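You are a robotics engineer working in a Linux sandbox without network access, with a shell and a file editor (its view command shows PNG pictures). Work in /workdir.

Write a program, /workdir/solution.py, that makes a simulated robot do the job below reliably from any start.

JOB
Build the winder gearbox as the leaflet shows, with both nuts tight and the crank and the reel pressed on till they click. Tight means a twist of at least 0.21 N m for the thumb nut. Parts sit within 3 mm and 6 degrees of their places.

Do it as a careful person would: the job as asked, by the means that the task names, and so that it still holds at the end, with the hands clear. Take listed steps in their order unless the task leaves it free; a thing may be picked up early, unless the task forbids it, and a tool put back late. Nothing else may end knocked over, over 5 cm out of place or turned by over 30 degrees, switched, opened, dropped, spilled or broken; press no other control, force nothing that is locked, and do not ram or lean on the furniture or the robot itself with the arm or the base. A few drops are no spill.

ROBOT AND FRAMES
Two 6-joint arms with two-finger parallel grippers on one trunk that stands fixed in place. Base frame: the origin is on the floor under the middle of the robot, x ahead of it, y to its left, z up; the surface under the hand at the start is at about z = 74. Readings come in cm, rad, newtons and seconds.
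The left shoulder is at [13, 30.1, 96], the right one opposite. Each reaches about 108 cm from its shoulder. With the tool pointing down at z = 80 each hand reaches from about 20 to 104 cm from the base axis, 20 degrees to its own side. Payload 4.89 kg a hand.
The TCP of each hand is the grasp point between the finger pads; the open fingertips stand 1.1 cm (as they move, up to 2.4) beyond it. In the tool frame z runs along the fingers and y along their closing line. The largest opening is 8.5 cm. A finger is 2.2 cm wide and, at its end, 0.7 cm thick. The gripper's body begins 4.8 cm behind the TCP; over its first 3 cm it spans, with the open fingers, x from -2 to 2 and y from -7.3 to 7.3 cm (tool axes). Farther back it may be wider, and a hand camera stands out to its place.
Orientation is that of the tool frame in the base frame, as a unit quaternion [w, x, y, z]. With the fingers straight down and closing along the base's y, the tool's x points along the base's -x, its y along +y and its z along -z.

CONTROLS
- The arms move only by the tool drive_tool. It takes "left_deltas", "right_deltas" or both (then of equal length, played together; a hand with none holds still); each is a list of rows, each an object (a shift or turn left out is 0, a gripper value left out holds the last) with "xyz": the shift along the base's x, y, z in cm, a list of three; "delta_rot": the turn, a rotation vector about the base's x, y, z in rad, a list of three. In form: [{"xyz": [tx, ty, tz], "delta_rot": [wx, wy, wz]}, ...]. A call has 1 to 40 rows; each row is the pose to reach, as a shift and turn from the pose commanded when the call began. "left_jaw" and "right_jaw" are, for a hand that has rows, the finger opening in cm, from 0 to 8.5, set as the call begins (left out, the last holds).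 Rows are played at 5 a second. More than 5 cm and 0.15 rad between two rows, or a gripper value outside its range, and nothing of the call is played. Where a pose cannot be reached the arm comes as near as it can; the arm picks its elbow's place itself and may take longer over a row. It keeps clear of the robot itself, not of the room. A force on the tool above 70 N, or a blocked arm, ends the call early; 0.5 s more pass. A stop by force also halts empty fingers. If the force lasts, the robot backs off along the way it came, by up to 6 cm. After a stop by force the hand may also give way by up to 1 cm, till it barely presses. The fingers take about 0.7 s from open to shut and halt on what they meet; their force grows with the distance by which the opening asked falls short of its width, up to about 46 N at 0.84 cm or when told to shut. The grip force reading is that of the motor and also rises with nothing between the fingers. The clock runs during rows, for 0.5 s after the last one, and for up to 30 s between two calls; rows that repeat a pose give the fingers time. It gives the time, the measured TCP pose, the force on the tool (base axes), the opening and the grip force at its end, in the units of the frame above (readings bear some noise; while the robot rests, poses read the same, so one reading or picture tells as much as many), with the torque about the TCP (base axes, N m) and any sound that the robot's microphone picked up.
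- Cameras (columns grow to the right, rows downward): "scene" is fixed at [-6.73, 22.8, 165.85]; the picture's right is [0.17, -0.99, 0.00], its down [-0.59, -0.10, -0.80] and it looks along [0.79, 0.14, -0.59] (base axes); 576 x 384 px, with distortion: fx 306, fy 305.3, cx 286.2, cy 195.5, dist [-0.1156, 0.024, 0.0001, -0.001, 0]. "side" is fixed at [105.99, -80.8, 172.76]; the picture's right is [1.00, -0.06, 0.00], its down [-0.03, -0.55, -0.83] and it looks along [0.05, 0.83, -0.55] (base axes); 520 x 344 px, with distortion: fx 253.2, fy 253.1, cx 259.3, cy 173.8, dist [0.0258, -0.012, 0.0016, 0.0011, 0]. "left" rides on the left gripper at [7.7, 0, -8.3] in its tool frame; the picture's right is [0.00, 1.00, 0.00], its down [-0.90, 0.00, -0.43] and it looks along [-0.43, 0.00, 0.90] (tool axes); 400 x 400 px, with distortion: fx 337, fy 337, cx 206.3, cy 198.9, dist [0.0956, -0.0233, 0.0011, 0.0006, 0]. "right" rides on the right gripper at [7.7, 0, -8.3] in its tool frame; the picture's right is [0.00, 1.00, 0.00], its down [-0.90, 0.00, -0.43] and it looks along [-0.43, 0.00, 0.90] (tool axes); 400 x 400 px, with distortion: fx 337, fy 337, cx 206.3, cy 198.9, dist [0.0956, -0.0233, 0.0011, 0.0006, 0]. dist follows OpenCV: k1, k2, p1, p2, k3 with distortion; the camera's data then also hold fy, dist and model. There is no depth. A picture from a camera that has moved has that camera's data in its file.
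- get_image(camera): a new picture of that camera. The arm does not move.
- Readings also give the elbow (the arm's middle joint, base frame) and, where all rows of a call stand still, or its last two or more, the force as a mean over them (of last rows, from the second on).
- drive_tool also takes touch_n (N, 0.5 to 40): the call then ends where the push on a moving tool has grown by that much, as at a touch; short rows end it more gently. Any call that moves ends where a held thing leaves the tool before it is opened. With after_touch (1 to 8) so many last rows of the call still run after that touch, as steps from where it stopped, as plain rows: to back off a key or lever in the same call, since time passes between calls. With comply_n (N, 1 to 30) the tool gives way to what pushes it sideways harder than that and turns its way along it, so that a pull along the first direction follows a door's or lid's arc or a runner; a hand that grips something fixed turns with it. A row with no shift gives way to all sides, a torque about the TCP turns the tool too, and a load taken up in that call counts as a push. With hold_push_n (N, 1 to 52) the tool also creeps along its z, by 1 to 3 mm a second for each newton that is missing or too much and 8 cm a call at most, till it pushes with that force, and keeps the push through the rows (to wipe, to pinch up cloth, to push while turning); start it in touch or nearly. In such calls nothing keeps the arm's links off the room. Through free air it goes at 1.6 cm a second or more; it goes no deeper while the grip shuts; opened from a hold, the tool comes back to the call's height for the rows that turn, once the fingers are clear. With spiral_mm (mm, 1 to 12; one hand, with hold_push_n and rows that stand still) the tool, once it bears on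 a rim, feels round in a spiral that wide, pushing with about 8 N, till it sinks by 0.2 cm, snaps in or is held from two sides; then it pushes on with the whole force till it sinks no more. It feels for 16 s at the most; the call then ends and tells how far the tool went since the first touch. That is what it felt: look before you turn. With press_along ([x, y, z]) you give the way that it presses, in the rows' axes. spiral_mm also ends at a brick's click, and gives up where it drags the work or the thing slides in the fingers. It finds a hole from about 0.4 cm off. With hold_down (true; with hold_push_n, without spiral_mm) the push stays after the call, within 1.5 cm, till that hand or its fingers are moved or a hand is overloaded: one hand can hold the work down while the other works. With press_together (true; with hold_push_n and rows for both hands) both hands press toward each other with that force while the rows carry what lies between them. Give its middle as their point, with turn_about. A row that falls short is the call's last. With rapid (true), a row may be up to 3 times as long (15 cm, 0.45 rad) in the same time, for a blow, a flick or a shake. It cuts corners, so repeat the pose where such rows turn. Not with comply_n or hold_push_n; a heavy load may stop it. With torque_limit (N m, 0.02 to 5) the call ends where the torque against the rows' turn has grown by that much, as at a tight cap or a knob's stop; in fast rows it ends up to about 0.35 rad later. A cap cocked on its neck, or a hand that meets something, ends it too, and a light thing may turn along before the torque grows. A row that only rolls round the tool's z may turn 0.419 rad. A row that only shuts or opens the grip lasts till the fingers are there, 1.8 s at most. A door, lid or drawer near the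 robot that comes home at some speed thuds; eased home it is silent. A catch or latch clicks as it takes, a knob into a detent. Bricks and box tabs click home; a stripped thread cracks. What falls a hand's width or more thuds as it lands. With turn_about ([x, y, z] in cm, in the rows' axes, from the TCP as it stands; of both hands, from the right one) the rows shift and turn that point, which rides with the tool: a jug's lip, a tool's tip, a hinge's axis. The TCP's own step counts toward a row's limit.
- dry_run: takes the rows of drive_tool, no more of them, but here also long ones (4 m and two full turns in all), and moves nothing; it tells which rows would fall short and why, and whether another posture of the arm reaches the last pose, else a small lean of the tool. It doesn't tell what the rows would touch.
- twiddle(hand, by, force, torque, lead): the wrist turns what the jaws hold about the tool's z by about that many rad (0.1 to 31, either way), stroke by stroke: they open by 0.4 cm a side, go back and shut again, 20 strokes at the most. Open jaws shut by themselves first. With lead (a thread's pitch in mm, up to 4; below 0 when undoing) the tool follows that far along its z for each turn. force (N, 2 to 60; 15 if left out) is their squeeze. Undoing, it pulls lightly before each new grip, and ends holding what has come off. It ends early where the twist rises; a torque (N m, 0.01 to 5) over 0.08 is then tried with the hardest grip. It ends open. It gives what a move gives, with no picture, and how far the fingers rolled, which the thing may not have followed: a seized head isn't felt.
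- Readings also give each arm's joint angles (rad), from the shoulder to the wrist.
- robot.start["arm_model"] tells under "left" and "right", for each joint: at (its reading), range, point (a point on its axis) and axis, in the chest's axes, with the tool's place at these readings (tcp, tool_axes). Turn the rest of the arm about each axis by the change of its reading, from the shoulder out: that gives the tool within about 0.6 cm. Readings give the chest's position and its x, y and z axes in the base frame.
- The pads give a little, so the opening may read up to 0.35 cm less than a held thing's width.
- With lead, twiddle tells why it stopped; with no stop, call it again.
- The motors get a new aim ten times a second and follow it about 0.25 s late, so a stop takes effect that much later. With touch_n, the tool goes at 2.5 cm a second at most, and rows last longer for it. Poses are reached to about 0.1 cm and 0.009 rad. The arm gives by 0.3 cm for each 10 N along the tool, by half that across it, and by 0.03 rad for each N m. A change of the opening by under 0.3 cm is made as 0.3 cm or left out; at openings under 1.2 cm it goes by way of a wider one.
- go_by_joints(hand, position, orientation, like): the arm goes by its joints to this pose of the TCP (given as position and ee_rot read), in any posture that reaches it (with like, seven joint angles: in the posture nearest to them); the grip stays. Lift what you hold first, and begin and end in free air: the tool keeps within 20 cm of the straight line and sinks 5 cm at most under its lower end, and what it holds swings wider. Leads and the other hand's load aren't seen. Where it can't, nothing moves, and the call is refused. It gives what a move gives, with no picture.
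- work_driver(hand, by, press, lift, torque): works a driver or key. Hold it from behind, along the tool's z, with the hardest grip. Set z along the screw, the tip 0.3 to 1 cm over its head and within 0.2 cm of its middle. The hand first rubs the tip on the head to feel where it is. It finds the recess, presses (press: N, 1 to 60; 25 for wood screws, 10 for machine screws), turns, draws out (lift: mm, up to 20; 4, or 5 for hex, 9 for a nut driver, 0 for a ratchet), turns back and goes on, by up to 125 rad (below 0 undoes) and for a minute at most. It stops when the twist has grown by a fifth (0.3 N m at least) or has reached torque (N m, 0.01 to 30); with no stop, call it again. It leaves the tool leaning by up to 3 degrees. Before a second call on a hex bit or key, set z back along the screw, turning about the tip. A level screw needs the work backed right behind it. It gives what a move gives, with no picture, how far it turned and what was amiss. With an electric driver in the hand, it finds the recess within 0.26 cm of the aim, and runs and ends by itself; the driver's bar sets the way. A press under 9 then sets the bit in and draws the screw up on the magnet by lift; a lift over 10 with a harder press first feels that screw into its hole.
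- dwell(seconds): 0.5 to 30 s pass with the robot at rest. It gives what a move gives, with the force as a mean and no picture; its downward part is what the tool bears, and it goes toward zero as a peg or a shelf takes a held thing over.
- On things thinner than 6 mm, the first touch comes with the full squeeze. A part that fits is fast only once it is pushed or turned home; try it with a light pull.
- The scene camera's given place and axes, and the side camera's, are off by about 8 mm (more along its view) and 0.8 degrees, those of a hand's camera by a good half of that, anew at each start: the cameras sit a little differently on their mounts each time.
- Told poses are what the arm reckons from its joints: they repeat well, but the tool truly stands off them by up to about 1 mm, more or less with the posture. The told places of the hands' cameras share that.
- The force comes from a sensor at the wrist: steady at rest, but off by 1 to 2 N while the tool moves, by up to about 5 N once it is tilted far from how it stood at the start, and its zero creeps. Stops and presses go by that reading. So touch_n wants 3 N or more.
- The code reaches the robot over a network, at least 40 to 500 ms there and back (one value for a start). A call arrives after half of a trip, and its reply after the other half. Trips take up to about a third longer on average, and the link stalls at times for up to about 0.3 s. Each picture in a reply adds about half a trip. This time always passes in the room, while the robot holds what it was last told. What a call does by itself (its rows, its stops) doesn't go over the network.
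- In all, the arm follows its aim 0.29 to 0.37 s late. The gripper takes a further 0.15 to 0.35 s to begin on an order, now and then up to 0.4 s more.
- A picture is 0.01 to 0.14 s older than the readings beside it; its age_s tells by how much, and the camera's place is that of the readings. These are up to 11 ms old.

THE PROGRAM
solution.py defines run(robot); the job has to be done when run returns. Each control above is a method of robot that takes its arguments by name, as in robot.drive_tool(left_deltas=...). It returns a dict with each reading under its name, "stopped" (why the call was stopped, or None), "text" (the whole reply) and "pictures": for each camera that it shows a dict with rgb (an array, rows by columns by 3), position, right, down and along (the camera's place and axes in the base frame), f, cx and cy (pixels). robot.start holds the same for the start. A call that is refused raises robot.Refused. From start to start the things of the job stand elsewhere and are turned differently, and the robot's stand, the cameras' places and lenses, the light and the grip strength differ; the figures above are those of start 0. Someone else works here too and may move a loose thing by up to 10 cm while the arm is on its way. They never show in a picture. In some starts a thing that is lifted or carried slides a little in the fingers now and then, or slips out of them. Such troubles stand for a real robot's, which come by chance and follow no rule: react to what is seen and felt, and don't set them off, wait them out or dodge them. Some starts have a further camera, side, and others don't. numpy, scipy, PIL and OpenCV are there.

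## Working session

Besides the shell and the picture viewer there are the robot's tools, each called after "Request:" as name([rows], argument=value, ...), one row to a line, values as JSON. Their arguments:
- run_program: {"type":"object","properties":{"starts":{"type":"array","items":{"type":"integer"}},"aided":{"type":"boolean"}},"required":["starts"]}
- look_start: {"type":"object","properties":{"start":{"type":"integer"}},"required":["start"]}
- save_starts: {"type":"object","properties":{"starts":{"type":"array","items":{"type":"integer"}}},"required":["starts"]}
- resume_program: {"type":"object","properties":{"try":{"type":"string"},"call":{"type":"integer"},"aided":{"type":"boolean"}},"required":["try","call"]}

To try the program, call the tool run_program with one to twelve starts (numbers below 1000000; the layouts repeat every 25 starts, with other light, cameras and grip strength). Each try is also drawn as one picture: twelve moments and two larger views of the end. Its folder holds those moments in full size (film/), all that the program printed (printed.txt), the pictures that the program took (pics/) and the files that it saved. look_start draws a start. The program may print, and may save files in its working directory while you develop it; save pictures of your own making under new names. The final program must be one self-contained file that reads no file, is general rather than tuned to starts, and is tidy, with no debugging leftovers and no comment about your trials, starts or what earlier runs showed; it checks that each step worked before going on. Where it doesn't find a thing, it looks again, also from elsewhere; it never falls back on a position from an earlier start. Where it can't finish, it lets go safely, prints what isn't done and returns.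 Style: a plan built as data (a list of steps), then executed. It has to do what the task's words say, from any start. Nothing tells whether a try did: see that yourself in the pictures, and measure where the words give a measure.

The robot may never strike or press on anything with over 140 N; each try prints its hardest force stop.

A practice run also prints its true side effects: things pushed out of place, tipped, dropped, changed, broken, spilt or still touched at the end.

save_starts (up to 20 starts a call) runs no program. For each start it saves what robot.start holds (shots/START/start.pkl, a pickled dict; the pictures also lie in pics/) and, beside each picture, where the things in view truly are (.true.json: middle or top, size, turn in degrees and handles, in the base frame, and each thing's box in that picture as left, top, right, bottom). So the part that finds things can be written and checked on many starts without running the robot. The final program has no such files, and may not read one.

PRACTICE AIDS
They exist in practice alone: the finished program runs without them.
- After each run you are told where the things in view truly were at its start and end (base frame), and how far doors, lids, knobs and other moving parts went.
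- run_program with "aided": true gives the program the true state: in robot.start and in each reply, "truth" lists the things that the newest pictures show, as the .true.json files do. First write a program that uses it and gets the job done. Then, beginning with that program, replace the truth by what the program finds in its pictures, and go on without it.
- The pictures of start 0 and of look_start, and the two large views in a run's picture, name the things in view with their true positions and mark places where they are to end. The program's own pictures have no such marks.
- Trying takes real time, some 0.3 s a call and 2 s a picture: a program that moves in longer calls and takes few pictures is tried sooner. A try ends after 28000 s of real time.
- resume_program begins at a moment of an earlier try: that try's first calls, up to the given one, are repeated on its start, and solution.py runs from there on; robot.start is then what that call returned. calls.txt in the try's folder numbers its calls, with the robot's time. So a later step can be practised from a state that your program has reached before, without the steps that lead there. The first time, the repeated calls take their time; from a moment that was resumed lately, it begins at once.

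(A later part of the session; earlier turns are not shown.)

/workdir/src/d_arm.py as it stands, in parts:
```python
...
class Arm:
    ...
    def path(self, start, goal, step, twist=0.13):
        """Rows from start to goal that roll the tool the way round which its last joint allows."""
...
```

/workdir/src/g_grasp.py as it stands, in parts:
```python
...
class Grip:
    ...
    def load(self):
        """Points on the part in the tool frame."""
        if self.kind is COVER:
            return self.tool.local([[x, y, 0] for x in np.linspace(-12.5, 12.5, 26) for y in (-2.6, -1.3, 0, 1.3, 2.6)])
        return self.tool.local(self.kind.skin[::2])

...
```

```bash
cd /workdir; cat src/g_grasp.py; cat dev/xp.py dev/lg.py dev/bx.sh dev/off.py
```

```text
# ---------------------------------------------------------------- room for the hand, and grips

def mirrored(rows):
    return np.array([[sx * x, sy * y, z] for x, y, z in rows for sx in (-1, 1) for sy in (-1, 1)])


def finger_points(jaw):
    """Points on the fingers in the tool frame, the corners of the tips first."""
    y, tip = jaw / 2, finger_tip(jaw)
    return mirrored([(1.1, y, tip), (1.1, y + 0.7, tip), (0.4, y, tip), (0.4, y + 0.7, tip)]
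                    + [(1.1, y + out, tip - back) for back in (0.6, 1.3, 2.2, 3.2) for out in (0, 0.7)]
                    + [(0.8, y + 1.35, tip - 1.2), (0.9, y + 1.6, tip - 2.3), (0.9, y + 1.6, tip - 3.5)])


def body_points(jaw):
    """Points on the knuckles, the gripper's body, the camera and the wrist in the tool frame."""
    y, tip = jaw / 2, finger_tip(jaw)
    ring = level(np.linspace(0, 2 * np.pi, 12, endpoint=False))
    return np.vstack([mirrored([(1.8, y + 1.4, tip - 4.0), (1.8, 0.8 * y + 3.1, tip - 4.3), (1.8, 5 + 0.5 * y, -4),
                                (1.8, 6.3 + 0.25 * y, -6.5), (1.8, 1.2, -4.8), (1.8, 3.5, -4.8)]),
                      [[x, side, z] for x, z in ((-5.3, -6.6), (-5.7, -10), (6.5, -8), (9, -8.2), (10, -11))
                       for side in (-2.2, 0, 2.2)],
                      3.8 * ring - 7.8 * Z, 4.5 * ring - 13 * Z, 6 * ring - 18 * Z, 7 * ring - 25 * Z])


def carried(p, R, points):
    """These points of the tool frame at each of the tool's poses."""
    return p[..., None, :] + np.einsum("...ij,nj->...ni", R, points)


class Terrain:
    """The height of everything on the bench, with its outline widened by each of three margins."""
    CORNER, CELL, SHAPE = np.array([-65.0, -35.0]), 0.125, (720, 1040)
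    TIGHT, LOOSE, WIDE = 0.15, 0.55, 1.3

    def __init__(self, things):
        clouds = sorted([BOARD.cloud] + [cloud for thing in things for cloud in thing.clouds()], key=lambda c: c[:, 2].max())
        ys = self.CORNER[1] + self.CELL * np.arange(self.SHAPE[0])
        back = np.clip(2.4 * (ys - 26), TABLE, 30)        # the leaflet and the partition behind the board
        self.maps = {}
        for margin in (self.TIGHT, self.LOOSE, self.WIDE):
            heights = np.full(self.SHAPE, TABLE, np.float32)
            for cloud in clouds:
                hull = cv2.convexHull(np.int32((cloud[:, :2] - self.CORNER) / self.CELL + 0.5))
                cv2.fillConvexPoly(heights, hull, cloud[:, 2].max())
                cv2.polylines(heights, [hull], True, cloud[:, 2].max(), int(2 * margin / self.CELL))
            self.maps[margin] = np.maximum(heights, back[:, None])

    def above(self, points, margin):
        """How high the lowest of each set of points stands over what is under it."""
        cells = np.int32((points[..., :2] - self.CORNER) / self.CELL + 0.5)
        rows, columns = np.clip(cells[..., 1], 0, self.SHAPE[0] - 1), np.clip(cells[..., 0], 0, self.SHAPE[1] - 1)
        return (points[..., 2] - self.maps[margin][rows, columns]).min(-1)

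    def room(self, p, R, jaws, margin):
        """The hand's least height over everything, at each pose of the tool."""
        fingers = np.vstack([finger_points(jaw) for jaw in jaws])
        return np.minimum(self.above(carried(p, R, fingers), margin),
                          self.above(carried(p, R, body_points(max(jaws))), self.WIDE) - 0.3)


@dataclass
class Grip:
    kind: Kind
    tool: Pose          # the tool in the part's frame
    width: float
    opening: float      # the opening before the part is taken and after it is let go
    up: np.ndarray      # what is up in the part's frame when it is put down as nearly upright as can be
    is_true: bool       # the part sits truly enough in the fingers to be put in

    @property
    def load(self):
        """Points on the part in the tool frame."""
        if self.kind is COVER:
            return self.tool.local([[x, y, 0] for x in np.linspace(-12.5, 12.5, 26) for y in (-2.6, -1.3, 0, 1.3, 2.6)])
        return self.tool.local(self.kind.skin[::2])

    @property
    def upright(self):
        """The part's axes over the plate: the fingers close along y, with the camera toward +x."""
        spin = heading(np.cross(Z, self.tool.R[:, 1]))
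        return np.eye(3) if self.kind is CRANK else turn(-spin * Z)


STEEPEST = np.radians([-60, 48])        # the tool's pitch over a flat top, with the camera high and low


def band_grips(band, pitch, turns):
    """The tool's places and axes in the part's frame that take this band at this pitch, and what each costs."""
    R = tool_axes(0.0, pitch * Y)
    tips = np.array([[u, 0, v] for u in np.arange(-1.8, 1.81, 0.15 if abs(pitch) < 0.4 else 0.1)
                     for v in np.arange(band.foot - 1.6, band.head + 1.2, 0.1 if abs(pitch) < 0.4 else 0.2)])
    line = np.array([[[u, 0, v] for v in np.linspace(band.foot, band.head, 12)] for u in (-band.spread, band.spread)])
    on_pad = (line[None] - tips[:, None, None]) @ R
    depth = np.minimum(1.1 - np.abs(on_pad[..., 0]), np.minimum(-on_pad[..., 2], on_pad[..., 2] + 3.3))
    length = band.head - band.foot
    contact = np.clip(depth / 0.25, 0, 1).min(1).mean(1) * length
    hold = np.minimum(contact / min(length, 1.0), 1)
    cost = (3 * (1 - hold) - 0.3 * np.minimum(contact, 2) + 0.5 * np.abs(on_pad[..., 0].mean((1, 2)))
            - 0.03 * tips[:, 2] + 0.7 * abs(pitch) + band.cost)
    p = tips - finger_tip(band.width) * R[:, 2]
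    good = (hold > 0.2) & (carried(p, R, finger_points(band.width)[:8])[..., 2].min(-1) >= band.floor)
    spins = Rotation.from_rotvec(turns[:, None] * Z).as_matrix()
    return (band.frame((p[good] @ spins.transpose(0, 2, 1)).reshape(-1, 3)),
            np.repeat(band.frame.R @ spins @ R, good.sum(), 0), np.tile(cost[good], len(turns)))


def likely_grips(thing, band, pitch, terrain, arm):
    """Rows of cost, place, axes, up and trueness for the best grips of this band and pitch within the arm's reach."""
    kind, pose = thing.kind, thing.pose
    turns = np.linspace(0, 2 * np.pi, 24 if band.is_round else 2, endpoint=False)
    if band.is_round and not thing.is_flat:
        turns = turns + heading(Z @ pose.R)
    p, R, cost = band_grips(band, pitch, turns)
    where, axes = pose(p), pose.R @ R
    able = axes[:, 2, 2] < -0.45
    able[able] = arm.reaches(where[able], axes[able])
    corners = finger_points(band.width)[:8]
    able[able] = terrain.above(carried(where[able], axes[able], corners), terrain.TIGHT) > 0.1
    if not able.any():
        return []
    p, R, cost, where, axes = (column[able] for column in (p, R, cost, where, axes))
    lean = 1 + axes[:, 2, 2]
    cost += 0.3 * lean + 2.4 * lean ** 2 + np.abs(axes[:, 2, 1]) + 0.06 * np.abs(arm.posture(where, axes)[1])
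    true = np.full(len(p), (thing.is_flat or kind in (AXLE, COVER)) and abs(pitch) <= kind.slant + 0.01)
    if kind is CRANK:
        true &= (band is kind.bands[0]) & (np.abs(R[:, 1, 1]) > 0.99)
    resting = np.clip(pitch, *STEEPEST)
    up = np.sin(resting) * -R[:, :, 0] - np.cos(resting) * R[:, :, 2]
    drop = (up @ kind.cloud.T).min(1) - np.einsum("nki,ni->nk", carried(p, R, corners), up).min(1)
    cost += ~true * (2.5 + 10 * (kind is AXLE) + 3 * np.maximum(drop, 0) + 4 * abs(resting - pitch))
    return [(cost[i], p[i], R[i], up[i], true[i]) for i in np.argsort(cost)[:1000]]


def free_grips(thing, band, rows, terrain):
    """Those of the grips whose way in is free of the part itself and of its neighbours, each with its cost."""
    cost, p, R, up, true = map(np.array, zip(*rows))
    way = np.stack([p - back * R[:, :, 2] for back in (0, 1.2, 2.4, 3.6)])
    where, axes = thing.pose(way), thing.pose.R @ R
    closing = thing.kind.distance(carried(p, R, finger_points(band.width + 0.6))).min(1)
    found = []
    for spare, penalty in ((1.8, 0.0), (0.9, 0.4)):
        opening = min(band.width + spare, 8.5)
        hand = np.vstack([finger_points(opening), body_points(opening)[:24]])
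        own = thing.kind.distance(carried(way, R, hand)).min((0, 2))
        tight, loose = (terrain.room(where, axes, (band.width, opening), margin).min(0)
                        for margin in (terrain.TIGHT, terrain.LOOSE))
        total = cost + penalty + 5 * np.maximum(0.2 - tight, 0) + 0.5 * (loose < 0.1) + 2 * np.maximum(0.45 - own, 0)
        found += [(total[i], Grip(thing.kind, Pose(p[i], R[i]), band.width, opening, up[i], true[i]))
                  for i in np.nonzero((own > 0.2) & (closing > 0.2) & (tight > 0.1))[0]]
    return found


def choose_grip(thing, terrain, arm, suits):
    """The part, named from the end that is to be on top, and the best grip for it that `suits` accepts."""
    best = (np.inf, None, None)
    for way_up in [thing, thing.flipped()] if thing.kind.reversible and thing.pose.tilt > 0.5 else [thing]:
        for band in thing.kind.bands:
            tilt = (way_up.pose @ band.frame).tilt
            rows = sorted((row for pitch in np.radians(np.arange(-180, 180, 10)) if abs(abs(pitch) - tilt) < 1.1
                           for row in likely_grips(way_up, band, pitch, terrain, arm)), key=lambda row: row[0])
            while rows and rows[0][0] < best[0]:
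                for cost, grip in sorted(free_grips(way_up, band, rows[:300], terrain), key=lambda row: row[0]):
                    if cost < best[0] and suits(grip):
                        best = cost, way_up, grip
                rows = rows[300:]
    if best[2] is None:
        raise Trouble(f"the fingers cannot get at the {thing.kind.name}")
    return best[1:]


# ---- development harness (not part of the final program)
import pickle, os, time, io, traceback, sys
np.set_printoptions(precision=2, suppress=True, linewidth=170)
KINDS={k.name:k for k in LOOSE_KINDS+(COVER,)}
TRUE={'crank gear':'crank gear','double gear':'double gear','reel gear':'reel gear','short spacer':'short spacer','long spacer':'long spacer','pillar':'metal pillar','thumb nut':'thumb nut','crank':'crank','reel':'take-up reel','axle':'steel axle','cover':'acrylic cover'}
def enc(o):
    if isinstance(o,Kind): return ('#K',o.name) if o.name in KINDS else ('#C',o.solids[0].middle,o.solids[0].half)
    if isinstance(o,(Pose,Thing,Grip,Bench,Arm)): return ('#O',type(o).__name__,{k:enc(v) for k,v in vars(o).items() if k not in('robot','reply')})
    if isinstance(o,list): return [enc(x) for x in o]
    return o
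def dec(o):
    if isinstance(o,tuple) and o and isinstance(o[0],str):
        if o[0]=='#K': return KINDS[o[1]]
        if o[0]=='#C': return Kind('clutter',[Solid(*zip(o[1]-o[2],o[1]+o[2]))])
        if o[0]=='#O':
            c=globals()[o[1]]; x=c.__new__(c); x.__dict__.update({k:dec(v) for k,v in o[2].items()}); return x
    if isinstance(o,list): return [dec(x) for x in o]
    return o
class Spy:
    def __init__(s, robot):
        s.r=robot; s.Refused=robot.Refused; s.start=robot.start; s.n=0; s.log=[]; s.truth=robot.start.get('truth') or []; s.state=robot.start; s.b=None; s.step=-1; s.f=open('trace.txt','w')
    def say(s,*a): print(f"[{s.n} t{s.state['time']:.0f} p{len(s.log)}]",*a,file=s.f,flush=True)
    def __getattr__(s, name):
        f=getattr(s.r,name)
        def g(**kw):
            o=f(**kw); s.n+=1
            if o.get('truth') is not None: s.truth=o['truth']
            if name=='get_image':
                c=kw['camera']; pic=dict(o['pictures'][c]); pic['rgb']=cv2.imencode('.png',np.uint8(pic['rgb']))[1]
                tag='/'.join(fr.name for fr in traceback.extract_stack() if hasattr(Builder,fr.name) and fr.name not in('look','view','carry_out'))
                b=s.b; s.log.append(dict(n=s.n,name=tag,step=s.step,cam=c,pic=pic,jaw=s.state[c+'_gripper_width'],truth=s.truth,
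                    b=b and dict(frame=enc(b.arm.frame),mount=enc(b.arm.mount),hue=b.hue,grip=enc(b.grip),bench=enc(b.bench))))
            elif 'time' in o:
                s.state=o; extra=[l for l in o['text'].split('\n') if not l.startswith(('left_','right_','chest','time','left joints','right joints'))]
                t=' '.join(l.split('; the commanded')[0] for l in extra)
                if any(w in t for w in('sound','thud','click','crack','heard')) or (o['stopped'] and 'as was asked' not in str(o['stopped'])): s.say('  !',name,t[:300])
            return o
        return g
def brief(arm):
    t=arm.reply['text']; keep=[l.split('; the commanded')[0] for l in t.split('\n') if not l.startswith(('left_','right_','chest','time','left joints','right joints'))]
    return f"F{arm.force.round(1)} w{arm.jaw:.2f} | "+' '.join(keep)[:170]
def desc(t): return f"{t.kind.name} {t.middle.round(2)} T{np.degrees(t.pose.tilt):.0f} s{t.score:.2f}"
class Dev(Builder):
    def vs(s,thing):
        T=[(s.arm.frame.local(t['centre']),t) for t in s.arm.robot.truth if t['name']==TRUE[thing.kind.name]]
        if not T: return ''
        c,t=min(T,key=lambda x:np.linalg.norm(x[0]-thing.middle)); return f"truth-est {(c-thing.middle).round(2)} T{t.get('tilt')}"
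    def note(s,what,step=None,*more):
        s.arm.robot.say(' ',what,*([f"h-seat {s.height()-step.seat:.2f} xy {((s.arm.pose@s.grip.tool.inverse()).p-step.x*X)[:2]}",brief(s.arm)] if step and s.grip else []),*more)
    def inspect(s,thing):
        r=super().inspect(thing); s.note('inspect',None,desc(thing),'->',r[0] and desc(r[0]),s.vs(r[0] or thing)); return r
    def survey(s,*a):
        t0=time.process_time(); super().survey(*a); s.note('survey',None,f'cpu {time.process_time()-t0:.0f}','; '.join(desc(t) for t in s.bench.loose),'CLUTTER',[(t.pose.p[:2].round().tolist(),t.kind.solids[0].half.round(1).tolist()) for t in s.bench.clutter])
    def pick(s,step):
        super().pick(step); g=s.grip; tip=g.tool.p+finger_tip(g.width)*g.tool.R[:,2]
        s.note('picked',None,f"w{s.arm.jaw:.2f}/{g.width} pitch{np.degrees(np.arccos(np.clip(-g.tool.R[2,2],-1,1))):.0f} rest{np.degrees(np.arccos(min(g.up[2],1))):.0f} true{int(g.is_true)} tip{tip.round(2)}")
    def look(s):
        v=super().look()
        if s.grip: s.note('held',None,s.vs(Thing(s.grip.kind,v.tool@s.grip.tool.inverse())))
        return v
    def let_go(s,step,*a):
        super().let_go(step,*a)
        if step: s.look(); s.note('left',None,s.vs(s.bench.fitted[-1]))
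    def recover(s):
        s.note('TROUBLE',None,sys.exc_info()[1],s.arm.pose.p,brief(s.arm)); super().recover()
def save(spy,b,i):
    pickle.dump(dict(n=spy.n,i=i,b={k:enc(v) for k,v in vars(b).items() if not isinstance(v,View)}),open(f'state_{i}.pkl','wb'))
def run(robot):
    spy=Spy(robot); i=0
    try:
        if RESUME:
            s=pickle.load(open(RESUME,'rb')); b=Dev.__new__(Dev); b.__dict__.update({k:dec(v) for k,v in s['b'].items()}); b.arm.robot=spy; b.arm.reply=spy.start; spy.n=s['n']; spy.b=b; i=s['i']
        else:
            b=spy.b=Dev(find_kit(spy)); b.measure_kit(); b.survey(b.kinds(None))
        for i in (STEPS or range(i,len(PLAN))):
            spy.step=i; save(spy,b,i); spy.say('STEP',i,PLAN[i]); b.carry_out(PLAN[i])
        b.travel(b.raised(b.arm.aim,22)); print('all done',round(spy.state['time']))
    except Exception:
        spy.say(traceback.format_exc()); print('FAILED at',i,traceback.format_exc()[-300:])
    finally: pickle.dump(spy.log,open('log.pkl','wb'))
import sys,glob,pickle,time;sys.path.insert(0,'/workdir/dev')
exec(open('/workdir/dev/off.py').read())
exec(open('/workdir/dev/xp.py').read())
np.set_printoptions(precision=2,suppress=True,linewidth=170)
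def pic_view(l,colours=True):
    pic=dict(l['pic']); pic['rgb']=cv2.imdecode(pic['rgb'],1); b=l['b']
    v=View(pic,l['jaw'],dec(b['frame']) if b else Pose(),dec(b['mount']) if b else MOUNT)
    if b and b['hue'] is not None and colours: add_colours(v,b['hue'])
    return v
def bench_of(l): return dec(l['b']['bench'])
def grip_of(l): return dec(l['b']['grip'])
def truth_of(l,name=None):
    f=dec(l['b']['frame']); return [(t['name'],f.local(t['centre']),t.get('tilt'),t) for t in l['truth'] if name in(None,t['name'])]
class R0:
    def __init__(s,st): s.start=pickle.load(open(f'/workdir/shots/{st%25}/start.pkl','rb'))
def builder_of(run,i):
    s=pickle.load(open(f'/workdir/runs/{run}/state_{i}.pkl','rb')); b=Builder.__new__(Builder); b.__dict__.update({k:dec(v) for k,v in s['b'].items()}); b.arm.reply=R0(int(run.split('start')[1])).start; return b
#!/bin/bash
# build a development version: bx.sh [state.pkl] [steps]
cd /workdir; cat src/[a-y]_*.py dev/xp.py > solution.py
echo "RESUME='$1'; STEPS=${2:-None}" >> solution.py; python3 -c "
exec(open('solution.py').read())
if RESUME: print('call',pickle.load(open(RESUME,'rb'))['n'])"
import sys,glob,pickle,time;sys.path.insert(0,'/workdir/dev')
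from mont import *
for f in sorted(glob.glob('/workdir/src/[a-y]_*.py')): exec(compile(open(f).read(),f,'exec'))
np.set_printoptions(precision=3,suppress=True,linewidth=170)
def load(f): return pickle.load(open(f'/workdir/runs/{f}/log.pkl','rb'))
def mkview(l,frame=Pose(),mount=MOUNT): return View(l['pic'],l['state'][l['cam']+'_gripper_width'],frame,mount)
def canvas(v,c=None,half=200,s=2,gamma=0.8):
    c=np.array([199.5,199.5]) if c is None else np.round(c)+.5
    im=cv2.getRectSubPix(np.uint8(255*(v.rgb[:,:,::-1]/255)**gamma),(2*half,2*half),(float(c[0]),float(c[1])))
    im=cv2.resize(im,None,fx=s,fy=s,interpolation=cv2.INTER_CUBIC)
    def dots(px,col=(0,0,255),r=1):
        for q in np.reshape(px,(-1,2)): cv2.circle(im,tuple(np.int32((((q-c)+half)*s-.5)*16)),int(r*16),col,-1,cv2.LINE_AA,4)
    return im,dots
DS=[0,2,3,9,10,15,18,21]
CAL={k:(Pose(*v[:2]),Pose(*v[2:])) for k,v in pickle.load(open('/workdir/dev/cal.pkl','rb')).items()}
def closes(name):
    "yields (start, truth thing, centre in kit frame, [views])"
    for st in DS:
        L=load(f'007_start{st}'); f,m=CAL[st]; C=[l for l in L if l['name']=='close' and l['part']['name']==name]
        for a,b in zip(C[::2],C[1::2]): yield st,a['part'],f.local(a['part']['centre']),[mkview(a,f,m),mkview(b,f,m)]
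NAMES={'crank gear':CRANK_GEAR,'double gear':DOUBLE_GEAR,'reel gear':REEL_GEAR,'short spacer':SHORT_SPACER,'long spacer':LONG_SPACER,'metal pillar':PILLAR,'thumb nut':NUT,'crank':CRANK,'take-up reel':REEL,'steel axle':AXLE}
HUE={}
def hue_of(st):
    if st not in HUE: HUE[st]=wood_hue([mkview(l,*CAL[st]) for l in load(f'007_start{st}')[:4]])
    return HUE[st]
def overlay(v,kind,pose,half=None,s=None,gamma=.8):
    half=half or int(1.25*kind.radius*v.scale(pose(kind.middle))); im,d=canvas(v,v.project(pose(kind.middle)),half,s or 110/half,gamma); sk=Sketch(v,kind,pose)
    for k in range(len(kind.colours)): d(v.project(pose(sk.outline(k+1).points)),(255,0,255) if k==0 else (255,255,0),.8)
    if sk.mouth() is not None: d(v.project(pose(sk.mouth().points)),(0,255,0),.8)
    return im
```

```bash
cd /workdir; ls runs | tail -30; cat runs/015_start0/trace.txt | cut -c1-230 | head -150
```

```text
003_start1
004_start0
005_start0
006_start1
006_start2
007_start0
007_start10
007_start15
007_start18
007_start2
007_start21
007_start3
007_start9
008_start0
009_start0
010_start0
011_start0
012_start0
013_start0
014_start0
015_start0
015_start1
015_start2
015_start3
015_start4
015_start5
015_start6
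015_start7
016_start1
[28 t48 p13]   survey cpu 28 axle [-17.15  13.5    2.5 ] T0 s1.00; axle [-21.15  13.5    2.5 ] T0 s1.00; axle [-25.15  13.5    2.5 ] T0 s1.00; axle [-29.15  13.5    2.5 ] T0 s1.00; pillar [22.99  6.19  1.55] T0 s0.94; cover [-0.01
[28 t48 p13] STEP 0 axle at x = -5.7 cm
[28 t48 p13]   inspect axle [-17.15  13.5    2.5 ] T0 s1.00 -> axle [-17.15  13.5    2.5 ] T0 s1.00 
[34 t88 p14]   picked w0.76/0.8 pitch0 rest0 true1 tip[0.03 0.02 2.75]
[37 t92 p15]   held truth-est [0.01 0.13 0.01] T0
[39 t97 p15]   down h-seat 0.00 xy [ 0.04 -0.07] F[-0.8  0.3  0.8] w0.76 | stopped in row 11 (left hand): the force on the tool changed by as much as was asked
[43 t101 p16]   left truth-est [0.05 0.06 0.05] T0
[43 t101 p16] STEP 1 axle at x = -1.9 cm
[43 t101 p16]   inspect axle [-21.15  13.5    2.5 ] T0 s1.00 -> axle [-21.15  13.5    2.5 ] T0 s1.00 truth-est [ 15.5  -13.44   0.85] T0
[50 t112 p17]   picked w0.80/0.8 pitch0 rest0 true1 tip[-0.06  0.    2.77]
[53 t116 p18]   held truth-est [0.01 0.04 0.11] T0
[55 t120 p18]   down h-seat -0.03 xy [0.05 0.03] F[-0.6  0.2  0.8] w0.80 | stopped in row 11 (left hand): the force on the tool changed by as much as was asked
[59 t125 p19]   left truth-est [-0.   -0.02  0.05] T0
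[59 t125 p19] STEP 2 axle at x = +1.9 cm
[59 t125 p19]   inspect axle [-25.15  13.5    2.5 ] T0 s1.00 -> axle [-25.15  13.5    2.5 ] T0 s1.00 truth-est [ 19.5  -13.44   0.85] T0
[66 t136 p20]   picked w0.80/0.8 pitch10 rest0 true1 tip[-0.06  0.05  2.68]
[69 t141 p21]   held truth-est [-0.02  0.12 -0.01] T1
[71 t144 p21]   down h-seat 1.05 xy [ 0.02 -0.05] F[-0.2 -0.6  0.8] w0.80 | stopped in row 6 (left hand): the force on the tool changed by as much as was asked
[72 t148 p21]   ! drive_tool the left tool went since the first touch: [-0.05, 0.0, -1.01] stopped in row 3 (left hand): it sank and bears again, or is held from two sides
[72 t148 p21]   spiral h-seat 0.02 xy [-0.01 -0.09] F[-0.5 -1.1  1.7] w0.80 | the left tool went since the first touch: [-0.05, 0.0, -1.01] stopped in row 3 (left hand): it sank and bears again, or is held from two sides
[76 t153 p22]   left truth-est [ 0.02 -0.02  0.05] T0
[76 t153 p22] STEP 3 axle at x = +5.7 cm
[76 t153 p22]   inspect axle [-29.15  13.5    2.5 ] T0 s1.00 -> axle [-29.15  13.5    2.5 ] T0 s1.00 truth-est [ 23.5  -13.44   0.85] T0
[83 t165 p23]   picked w0.80/0.8 pitch20 rest0 true1 tip[-0.24  0.18  2.78]
[86 t170 p24]   held truth-est [0.02 0.11 0.02] T0
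[88 t173 p24]   down h-seat 1.03 xy [ 0.01 -0.01] F[-0.2 -1.8  0.9] w0.80 | stopped in row 6 (left hand): the force on the tool changed by as much as was asked
[89 t177 p24]   ! drive_tool the left tool went since the first touch: [-0.05, -0.03, -1.01] stopped in row 3 (left hand): it sank and bears again, or is held from two sides
[89 t177 p24]   spiral h-seat 0.02 xy [ 0.01 -0.08] F[-0.5 -1.9  2.7] w0.80 | the left tool went since the first touch: [-0.05, -0.03, -1.01] stopped in row 3 (left hand): it sank and bears again, or is held from two sides
[93 t182 p25]   left truth-est [-0.04  0.04  0.05] T0
[93 t182 p25] STEP 4 crank gear at x = -5.7 cm
[98 t189 p27]   inspect crank gear [-20.6   -8.09   2.52] T0 s0.80 -> crank gear [-20.52  -8.08   2.52] T0 s0.82 truth-est [0.08 0.03 0.02] T0
[104 t199 p28]   picked w1.37/1.4 pitch0 rest0 true1 tip[-0.05 -0.1   2.91]
[107 t203 p29]   held truth-est [ 0.1  -0.09  0.09] T0
[109 t210 p29]   down h-seat 0.02 xy [0.03 0.07] F[-0.8  0.6  0.8] w1.37 | stopped in row 24 (left hand): the force on the tool changed by as much as was asked
[113 t215 p30]   left truth-est [-0.02 -0.01  0.02] T0
[113 t215 p30] STEP 5 short spacer at x = +1.9 cm
[118 t223 p32]   inspect short spacer [28.88  7.61  0.5 ] T0 s0.91 -> short spacer [28.88  7.63  0.5 ] T0 s0.91 truth-est [0.06 0.09 0.05] T0
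[124 t234 p33]   picked w1.41/1.4 pitch0 rest0 true1 tip[ 0.02 -0.02  0.18]
[127 t239 p34]   held truth-est [0.01 0.06 0.06] T0
[129 t246 p34]   down h-seat -0.01 xy [-0.05 -0.02] F[-0.6 -0.1  1.1] w1.41 | stopped in row 24 (left hand): the force on the tool changed by as much as was asked
[133 t251 p35]   left truth-est [ 0.02 -0.02  0.05] T0
[133 t251 p35] STEP 6 long spacer at x = +5.7 cm
[138 t258 p37]   inspect long spacer [19.28  8.32  1.  ] T0 s0.76 -> long spacer [19.27  8.4   1.03] T4 s0.78 truth-est [0.05 0.05 0.02] T0
[144 t270 p38]   picked w1.41/1.4 pitch0 rest0 true0 tip[-0.06  0.02  0.21]
[153 t284 p40]   inspect long spacer [17.99 11.03  0.99] T0 s2.00 -> long spacer [18.09 10.99  1.  ] T0 s0.84 truth-est [0.03 0.07 0.05] T0
[159 t294 p41]   picked w1.41/1.4 pitch0 rest0 true1 tip[-0.05  0.07  0.26]
[162 t298 p42]   held truth-est [ 0.02  0.07 -0.  ] T0
[164 t305 p42]   down h-seat 0.05 xy [-0.02 -0.04] F[-0.4 -0.5  0.4] w1.41 | stopped in row 24 (left hand): the force on the tool changed by as much as was asked
[168 t310 p43]   left truth-est [-0.04  0.04  0.05] T0
[168 t310 p43] STEP 7 double gear at x = -1.9 cm
[173 t317 p45]   inspect double gear [-18.83   3.02   1.  ] T0 s0.90 -> double gear [-18.81   3.03   1.  ] T0 s0.86 truth-est [0.02 0.02 0.05] T0
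[179 t328 p46]   picked w3.15/3.15 pitch0 rest0 true1 tip[-0.02  0.01  1.24]
[182 t332 p47]   held truth-est [-0.01  0.01  0.05] T0
[184 t338 p47]   down h-seat 0.84 xy [0.   0.01] F[0.3 0.3 2. ] w3.15 | stopped in row 21 (left hand): the force on the tool changed by as much as was asked
[185 t348 p47]   ! drive_tool the left tool went since the first touch: [-0.04, -0.02, -0.83] stopped in row 3 (left hand): it sank and bears again, or is held from two sides
[185 t348 p47]   spiral h-seat -0.02 xy [0.06 0.01] F[-0.3 -0.4  2. ] w3.15 | the left tool went since the first touch: [-0.04, -0.02, -0.83] stopped in row 3 (left hand): it sank and bears again, or is held from two sides
[189 t353 p48]   left truth-est [0.07 0.05 0.05] T0
[189 t353 p48] STEP 8 double gear at x = +1.9 cm
[194 t361 p50]   inspect double gear [-35.21   3.73   0.76] T18 s0.86 -> double gear [-35.36   3.83   0.68] T17 s0.83 truth-est [0.01 0.09 0.07] T16
[200 t372 p51]   picked w5.17/5.1 pitch50 rest2 true0 tip[-0.79  0.06  0.45]
[211 t392 p53]   inspect double gear [-27.95   3.05   1.43] T2 s2.00 -> double gear [-27.9    3.13   1.  ] T0 s0.86 truth-est [0.05 0.07 0.05] T0
[217 t403 p54]   picked w3.12/3.15 pitch0 rest0 true1 tip[-0.02 -0.01  1.2 ]
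[220 t407 p55]   held truth-est [ 0.01 -0.02  0.07] T0
[222 t412 p55]   down h-seat 0.85 xy [ 0.01 -0.03] F[-0.1 -0.2  0.1] w3.12 | stopped in row 15 (left hand): the force on the tool changed by as much as was asked
[223 t417 p55]   ! drive_tool the left tool went since the first touch: [0.04, -0.02, -0.82] stopped in row 3 (left hand): it sank and bears again, or is held from two sides
[223 t417 p55]   spiral h-seat -0.01 xy [-0.    0.06] F[-0.4 -0.4  1.8] w3.12 | the left tool went since the first touch: [0.04, -0.02, -0.82] stopped in row 3 (left hand): it sank and bears again, or is held from two sides
[227 t421 p56]   left truth-est [-0.06  0.05  0.05] T0
[227 t421 p56] STEP 9 short spacer at x = -1.9 cm
[232 t429 p58]   inspect short spacer [31.88  7.34  0.5 ] T0 s0.91 -> short spacer [31.9   7.35  0.5 ] T0 s0.92 truth-est [0.01 0.09 0.05] T0
[238 t440 p59]   picked w1.41/1.4 pitch0 rest0 true1 tip[-0.04 -0.06  0.19]
[241 t446 p60]   held truth-est [-0.03  0.    0.12] T0
[243 t451 p60]   down h-seat -0.05 xy [-0.02  0.02] F[ 0.6 -0.   1.4] w1.41 | stopped in row 14 (left hand): the force on the tool changed by as much as was asked
[247 t456 p61]   left truth-est [-0.   -0.02  0.05] T0
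[247 t456 p61] STEP 10 reel gear at x = +5.7 cm
[252 t462 p63]   inspect reel gear [-10.88  -9.79   1.55] T0 s0.78 -> reel gear [-10.93  -9.78   1.55] T0 s0.83 truth-est [-0.04  0.01 -0.  ] T0
[258 t473 p64]   picked w1.37/1.4 pitch0 rest0 true1 tip[ 0.03 -0.04  1.26]
[261 t477 p65]   held truth-est [0.1  0.05 0.03] T0
[263 t481 p65]   down h-seat 0.73 xy [-0.    0.08] F[-0.3 -0.3 -0.2] w1.37 | stopped in row 11 (left hand): the force on the tool changed by as much as was asked
[264 t489 p65]   ! drive_tool the left tool went since the first touch: [-0.05, -0.11, -0.68] stopped in row 3 (left hand): it sank and bears again, or is held from two sides
[264 t489 p65]   spiral h-seat -0.01 xy [0.09 0.05] F[-0.3 -0.4  1.7] w1.31 | the left tool went since the first touch: [-0.05, -0.11, -0.68] stopped in row 3 (left hand): it sank and bears again, or is held from two sides
[268 t494 p66]   left truth-est [-0.04  0.04 -0.  ] T0
[268 t494 p66] STEP 11 pillar at x = -11.2 cm
[272 t500 p68]   inspect pillar [23.    6.26  1.55] T0 s0.93 -> pillar [23.01  6.24  1.55] T0 s0.93 truth-est [-0.01  0.08 -0.  ] T0
[278 t510 p69]   picked w1.81/1.8 pitch0 rest0 true1 tip[-0.07 -0.02  0.79]
[281 t515 p70]   held truth-est [-0.01  0.05  0.03] T0
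[283 t524 p70]   down h-seat 0.06 xy [-0.01  0.01] F[-0.5 -0.2  1.2] w1.81 | stopped in row 32 (left hand): the force on the tool changed by as much as was asked
[287 t528 p71]   left truth-est [ 0.03  0.07 -0.  ] T0
[287 t528 p71] STEP 12 pillar at x = +11.2 cm
[292 t536 p73]   inspect pillar [35.19  9.24  0.55] T0 s0.94 -> pillar [35.18  9.23  0.55] T0 s0.95 truth-est [ 0.05  0.11 -0.  ] T0
[298 t546 p74]   picked w1.81/1.8 pitch0 rest0 true1 tip[-0.03 -0.01  1.27]
[301 t552 p75]   held truth-est [0.04 0.04 0.05] T0
[303 t560 p75]   down h-seat -0.01 xy [ 0.   -0.04] F[-0.1  0.3  1.4] w1.81 | stopped in row 31 (left hand): the force on the tool changed by as much as was asked
[307 t565 p76]   left truth-est [ 0.05 -0.03 -0.  ] T0
[307 t565 p76] STEP 13 cover at x = +0.0 cm
[312 t572 p78]   inspect cover [-0.01 11.92  1.5 ] T0 s0.93 -> cover [ 0.04 11.98  1.5 ] T0 s0.96 truth-est [-0.01  0.09  0.05] T0
[318 t583 p79]   picked w5.21/5.2 pitch0 rest0 true1 tip[-0.01  0.01 -0.53]
[321 t587 p80]   held truth-est [-0.02 -0.02  0.05] T0
[323 t592 p80]   down h-seat 0.03 xy [-0.04 -0.01] F[-0.1  0.7  0.5] w5.21 | stopped in row 16 (left hand): the force on the tool changed by as much as was asked
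[327 t597 p81]   left truth-est [0.01 0.05 0.05] T0
[327 t597 p81] STEP 14 thumb nut at x = -11.2 cm
[332 t604 p83]   inspect thumb nut [ 16.83 -10.85   0.15] T52 s0.77 -> thumb nut [ 16.84 -10.85   0.16] T44 s0.71 truth-est [-0.02 -0.01  0.09] T48
[338 t615 p84]   picked w2.79/2.8 pitch0 rest0 true0 tip[ 0.01 -0.01  0.55]
[349 t633 p86]   inspect thumb nut [20.04  4.94  0.78] T0 s2.00 -> thumb nut [20.03  5.02  0.75] T0 s0.83 truth-est [-0.    0.03 -0.  ] T0
[355 t643 p87]   picked w2.79/2.8 pitch0 rest0 true1 tip[0.02 0.04 0.5 ]
[358 t648 p88]   held truth-est [0.09 0.07 0.11] T1
[360 t651 p88]   down h-seat 0.71 xy [-0.03 -0.02] F[-0.2  0.8  1. ] w2.79 | stopped in row 8 (left hand): the force on the tool changed by as much as was asked
[361 t695 p88]   twiddle h-seat 0.62 xy [-0.1   0.14] F[-0.1  0.3  0.3] w4.12 | fingers rolled: 12.497 strokes: 5
[362 t750 p88]   twiddle h-seat 0.54 xy [-0.05  0.07] F[-0.6  0.4  0.2] w4.12 | fingers rolled: 12.497 strokes: 5
[363 t803 p88]   twiddle h-seat 0.42 xy [-0.04  0.09] F[-0.1  0.   0. ] w4.12 | fingers rolled: 12.497 strokes: 5
[364 t826 p88]   ! twiddle fingers rolled: 0.122 strokes: 2 stopped: the twist at the wrist rose to the torque asked for
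[364 t826 p88]   twiddle h-seat 0.44 xy [ 0.02 -0.  ] F[-0.4 -0.1  0. ] w4.12 | fingers rolled: 0.122 strokes: 2 stopped: the twist at the wrist rose to the torque asked for
[368 t831 p89]   left truth-est [ 0.03  0.07 -0.  ] T0
[368 t831 p89] STEP 15 thumb nut at x = +11.2 cm
[372 t837 p91]   inspect thumb nut [23.91 -1.58  0.75] T0 s0.84 -> thumb nut [23.89 -1.56  0.75] T0 s0.84 truth-est [ 0.01  0.02 -0.  ] T0
[378 t847 p92]   picked w2.79/2.8 pitch0 rest0 true1 tip[-0.03 -0.05  0.54]
[381 t852 p93]   held truth-est [ 0.02 -0.04  0.05] T0
[383 t856 p93]   down h-seat 0.73 xy [ 0.02 -0.01] F[-0.3 -0.6  1.4] w2.79 | stopped in row 9 (left hand): the force on the tool changed by as much as was asked
[384 t901 p93]   twiddle h-seat 0.49 xy [-0.05 -0.08] F[-0.5 -0.2  0.3] w4.12 | fingers rolled: 12.497 strokes: 5
[385 t957 p93]   twiddle h-seat 0.44 xy [ 0.03 -0.08] F[ 0.   0.6 -0.3] w4.12 | fingers rolled: 12.497 strokes: 5
[386 t1012 p93]   twiddle h-seat 0.28 xy [ 0.08 -0.05] F[-0.8 -0.2  0.2] w4.12 | fingers rolled: 12.497 strokes: 5
[387 t1035 p93]   ! twiddle fingers rolled: 0.122 strokes: 2 stopped: the twist at the wrist rose to the torque asked for
[387 t1035 p93]   twiddle h-seat 0.33 xy [0.01 0.02] F[-0.1  0.7  0.2] w4.12 | fingers rolled: 0.122 strokes: 2 stopped: the twist at the wrist rose to the torque asked for
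[391 t1040 p94]   left truth-est [ 0.05 -0.03 -0.  ] T0
[391 t1040 p94] STEP 16 crank at x = -5.7 cm
[395 t1046 p96]   inspect crank [29.56 -9.18  1.36] T87 s0.79 -> crank [29.5  -9.17  0.94] T84 s0.80 truth-est [-0.09 -0.    0.01] T86
[401 t1061 p97]   picked w1.23/1.1 pitch30 rest0 true0 tip[3.2  0.3  1.79]
[411 t1079 p99]   inspect crank [26.01 -4.97  1.48] T0 s2.00 -> crank [26.08 -5.03  1.48] T0 s0.83 truth-est [0.01 0.03 0.07] T0
[417 t1093 p100]   picked w2.20/2.2 pitch0 rest0 true1 tip[-0.03 -0.04  0.3 ]
[420 t1100 p101]   held truth-est [ 0.08 -0.02  0.06] T0
[422 t1103 p101]   down h-seat 0.72 xy [-0.01  0.01] F[-0.5  0.1 -0.2] w2.20 | stopped in row 6 (left hand): the force on the tool changed by as much as was asked
[423 t1111 p101]   ! drive_tool the left tool went since the first touch: [-0.08, -0.13, 0.03] stopped in row 3 (left hand): it sank and bears again, or is held from two sides
[423 t1111 p101]   spiral h-seat 0.09 xy [0.09 0.05] F[-1.1 -0.4  0.9] w2.20 | the left tool went since the first touch: [-0.08, -0.13, 0.03] stopped in row 3 (left hand): it sank and bears again, or is held from two sides
[424 t1114 p101]   ! drive_tool heard: snap
[424 t1114 p101]   press h-seat -0.03 xy [0.01 0.07] F[ 2.8 -3.7 20.8] w2.20 | heard: snap
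[428 t1119 p102]   left truth-est [0.04 0.13 0.07] T0
[428 t1119 p102] STEP 17 reel at x = +5.7 cm
[433 t1126 p104]   inspect reel [-4.17 19.2   0.97] T17 s0.85 -> reel [-4.28 19.4   0.78] T16 s0.92 truth-est [0.07 0.03 0.07] T16
[439 t1138 p105]   picked w5.17/5.2 pitch0 rest0 true0 tip[-0.01  0.09  0.21]
[450 t1155 p107]   inspect reel [-0.03 13.03  1.16] T0 s2.00 -> reel [-0.14 13.03  1.1 ] T0 s0.95 truth-est [0.03 0.03 0.05] T0
[456 t1166 p108]   picked w5.11/5.2 pitch0 rest0 true1 tip[-0.02  0.01  0.2 ]
[459 t1170 p109]   held truth-est [0.06 0.08 0.09] T0
[461 t1174 p109]   down h-seat 0.09 xy [-0.01  0.03] F[0.1 0.5 2.1] w5.07 | stopped in row 10 (left hand): the force on the tool changed by as much as was asked
[462 t1177 p109]   press h-seat 0.05 xy [-0.04  0.05] F[ 2.5 -3.  19. ] w5.07 | 
[466 t1182 p110]   left truth-est [-0.04  0.04  0.15] T0
[470 t1191 p110]   ! drive_tool heard: snap
[470 t1191 p110]   tips 30 -0.06273515582547873 [ 3.88 -4.04 29.7 ]
```

```bash
cd /workdir; ls runs/015_start0 runs/015_start0/film; cat runs/015_start0/printed.txt | head -50; tail -5 runs/015_start0/calls.txt | cut -c1-300
```

```text
runs/015_start0:
calls.txt
film
film.png
log.pkl
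pics
printed.txt
solution.py
state_0.pkl
state_1.pkl
state_10.pkl
state_11.pkl
state_12.pkl
state_13.pkl
state_14.pkl
state_15.pkl
state_16.pkl
state_17.pkl
state_2.pkl
state_3.pkl
state_4.pkl
state_5.pkl
state_6.pkl
state_7.pkl
state_8.pkl
state_9.pkl
trace.txt

runs/015_start0/film:
00_0s.png
01_39s.png
02_92s.png
03_138s.png
04_203s.png
05_284s.png
06_358s.png
07_497s.png
08_695s.png
09_957s.png
10_1066s.png
11_1195s.png
all done 1194
468 1185.4 s drive_tool
469 1187.6 s drive_tool
470 1190.9 s drive_tool
471 1192.3 s drive_tool
472 1194.5 s drive_tool
```

```bash
cd /workdir; ls; ls dev runs/00[1-6]* | head -120
```

```text
dev
pics
runs
shots
solution.py
src
start0
dev:
a.png
b.png
ba.py
bot1.py
bx.sh
c.png
cal.pkl
crops.py
env.py
ex1.py
ex2.py
ex3.py
fing.py
fing2.py
fit.pkl
kin.py
lg.py
lib0.py
m1.py
m2.py
m3.py
m4.py
m5.py
mont.py
off.py
ov.py
t_ax.py
t_cal.py
t_col.py
t_cr.py
t_g2.py
t_grasp.py
t_rec.py
t_sur.py
tune.py
xp.py

runs/003_start1:
pics

runs/004_start0:
calls.txt
film
film.png
log.pkl
pics
printed.txt
solution.py

runs/005_start0:
calls.txt
film
film.png
log.pkl
pics
printed.txt
solution.py

runs/006_start1:
calls.txt
film
film.png
log.pkl
pics
printed.txt
solution.py

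runs/006_start2:
calls.txt
film
film.png
log.pkl
pics
printed.txt
solution.py
```

```bash
cd /workdir; ls runs runs/004_start0/pics runs/005_start0/pics pics | head -120; cat shots/0/pics/000_scene.true.json | head -c 2500
```

```text
pics:

runs:
003_start1
004_start0
005_start0
006_start1
006_start2
007_start0
007_start10
007_start15
007_start18
007_start2
007_start21
007_start3
007_start9
008_start0
009_start0
010_start0
011_start0
012_start0
013_start0
014_start0
015_start0
015_start1
015_start2
015_start3
015_start4
015_start5
015_start6
015_start7
016_start1

runs/004_start0/pics:
000_left.json
000_left.png
000_right.json
000_right.png
000_scene.json
000_scene.png
000_side.json
000_side.png
002_right.json
002_right.png

runs/005_start0/pics:
000_left.json
000_left.png
000_right.json
000_right.png
000_scene.json
000_scene.png
000_side.json
000_side.png
005_left.json
005_left.png
007_left.json
007_left.png
009_left.json
009_left.png
012_left.json
012_left.png
014_left.json
014_left.png
016_left.json
016_left.png
018_left.json
018_left.png
021_left.json
021_left.png
023_left.json
023_left.png
025_left.json
025_left.png
027_left.json
027_left.png
030_left.json
030_left.png
034_left.json
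034_left.png
036_left.json
036_left.png
038_left.json
038_left.png
041_left.json
041_left.png
043_left.json
043_left.png
046_left.json
046_left.png
048_left.json
048_left.png
{"time_s": 0.0, "things": [{"name": "crank gear", "centre": [81.2, 56.6, 77.5], "size": [3.2, 3.1, 5.1], "yaw": 162.0, "tilt": 0, "foot_top_z": [75.0, 80.1]}, {"name": "short spacer", "centre": [57.5, 10.5, 75.5], "size": [1.4, 1.4, 1.0], "yaw": -35.0, "tilt": 0, "foot_top_z": [75.0, 76.0]}, {"name": "long spacer", "centre": [64.8, 16.8, 76.0], "size": [1.4, 1.4, 2.0], "yaw": 104.0, "tilt": 0, "foot_top_z": [75.0, 77.0]}, {"name": "double gear", "centre": [87.9, 47.6, 76.0], "size": [5.1, 5.1, 2.0], "yaw": -70.0, "tilt": 0, "foot_top_z": [75.0, 77.0], "box": [262, 223, 273, 232]}, {"name": "double gear", "centre": [100.2, 58.7, 75.7], "size": [5.1, 5.1, 2.0], "yaw": -79.0, "tilt": 16, "foot_top_z": [73.7, 77.6], "box": [245, 204, 256, 210]}, {"name": "reel gear", "centre": [73.3, 51.1, 76.5], "size": [5.1, 5.1, 3.1], "yaw": -157.0, "tilt": 0, "foot_top_z": [75.0, 78.1], "box": [250, 246, 257, 256]}, {"name": "short spacer", "centre": [55.2, 8.6, 75.5], "size": [1.4, 1.4, 1.0], "yaw": -20.0, "tilt": 0, "foot_top_z": [75.0, 76.0]}, {"name": "metal pillar", "centre": [60.7, 15.7, 76.5], "size": [1.8, 1.8, 3.1], "yaw": -59.0, "tilt": 0, "foot_top_z": [75.0, 78.1], "box": [337, 284, 343, 293]}, {"name": "metal pillar", "centre": [54.2, 4.9, 75.5], "size": [1.8, 1.8, 3.1], "yaw": 18.0, "tilt": 0, "foot_top_z": [74.0, 77.1], "box": [368, 306, 375, 316]}, {"name": "acrylic cover", "centre": [81.0, 27.9, 76.5], "size": [25.0, 5.2, 0.6], "yaw": -135.0, "tilt": 0, "foot_top_z": [76.2, 76.8], "box": [289, 223, 337, 266]}, {"name": "thumb nut", "centre": [52.9, 32.2, 75.2], "size": [2.8, 2.8, 1.5], "yaw": 38.0,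 "tilt": 50, "foot_top_z": [73.5, 76.9], "box": [285, 299, 293, 307]}, {"name": "thumb nut", "centre": [54.5, 20.6, 75.7], "size": [2.8, 2.8, 1.5], "yaw": 120.0, "tilt": 0, "foot_top_z": [75.0, 76.5], "box": [320, 299, 329, 307]}, {"name": "crank", "centre": [45.3, 22.0, 75.9], "size": [5.0, 2.2, 3.0], "yaw": 105.0, "tilt": 86, "foot_top_z": [74.2, 77.6], "box": [309, 323, 327, 334]}, {"name": "take-up reel", "centre": [89.2, 25.8, 75.8], "size": [5.2, 5.2, 2.2], "yaw": 49.0, "tilt": 16, "foot_top_z": [73.9, 77.6], "box": [311, 226, 325, 238]}, {"name": "address label", "centre": [52.5, -3.7, 81.5], "size": [8.0, 7.0, 0.0], "yaw": -135.0, "tilt": 0, "foot_top_z": [81.5, 81.6], "box": [385, 294, 419, 324]}, {"name": "label feeder", "centre": [55.9, -7.1, 77.7], "size": [12.0, 11.8, 7.5], "yaw": -135.0, "tilt": 0, "foot_top_z": [74.0, 81.5], "box": [382, 280, 438, 
```

```bash
cd /workdir; python3 -c "
import json
d=json.load(open('shots/0/pics/000_scene.true.json'))
for t in d['things'][14:]: print(t)
print({k:v for k,v in d.items() if k!='things'})
"; python3 - <<'E'
import sys;sys.path.insert(0,'/workdir/dev')
import cv2,glob,numpy as np
fs=sorted(glob.glob('/workdir/runs/005_start0/pics/0*_left.png'))
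ims=[cv2.resize(cv2.imread(f),(200,200)) for f in fs]
while len(ims)%7: ims.append(ims[0]*0)
cv2.imwrite('/workdir/dev/a.png',np.vstack([np.hstack(ims[i:i+7]) for i in range(0,len(ims),7)]));print([f[-12:-9] for f in fs])
E
```

```text
{'name': 'address label', 'centre': [52.5, -3.7, 81.5], 'size': [8.0, 7.0, 0.0], 'yaw': -135.0, 'tilt': 0, 'foot_top_z': [81.5, 81.6], 'box': [385, 294, 419, 324]}
{'name': 'label feeder', 'centre': [55.9, -7.1, 77.7], 'size': [12.0, 11.8, 7.5], 'yaw': -135.0, 'tilt': 0, 'foot_top_z': [74.0, 81.5], 'box': [382, 280, 438, 336]}
{'time_s': 0.0}
['000', '005', '007', '009', '012', '014', '016', '018', '021', '023', '025', '027', '030', '034', '036', '038', '041', '043', '046', '048']
```

View /workdir/dev/a.png

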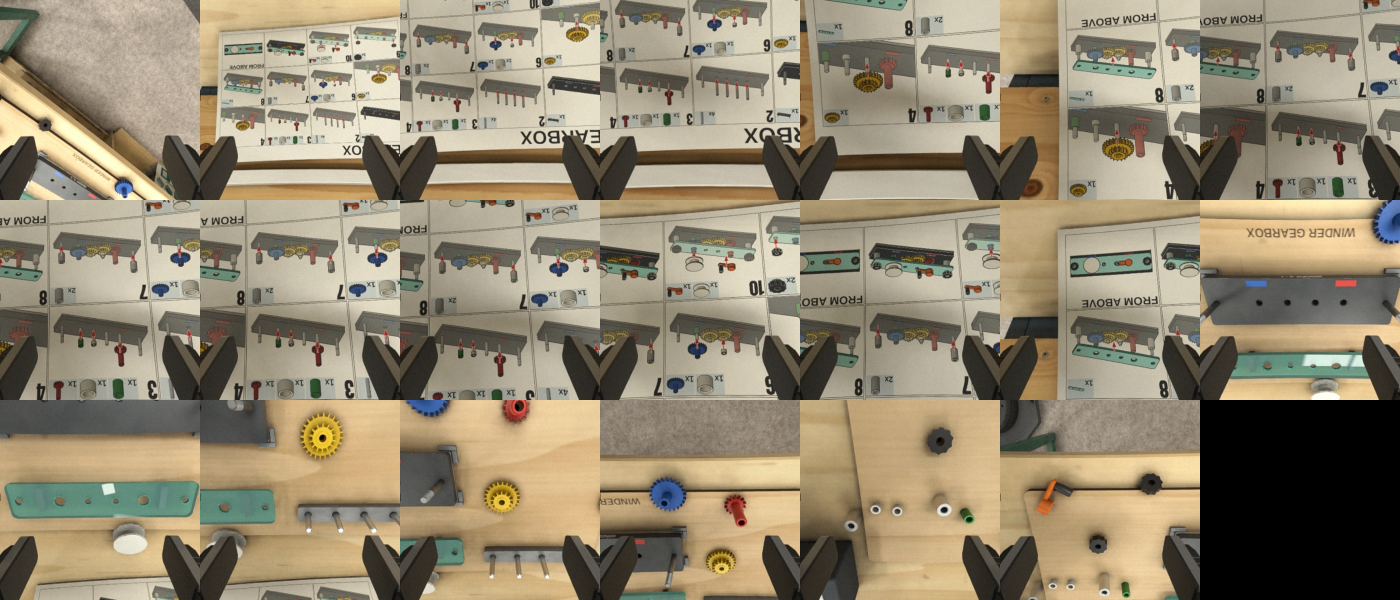

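```bash
cd /workdir; python3 - <<'E'
import cv2,numpy as np
ims=[cv2.resize(cv2.imread(f'runs/005_start0/pics/{n}_left.png')[::-1,::-1],None,fx=1.8,fy=1.8,interpolation=cv2.INTER_CUBIC) for n in('005','027')]
cv2.imwrite('dev/a.png',np.hstack(ims))
E
```

```text
(no output)
```

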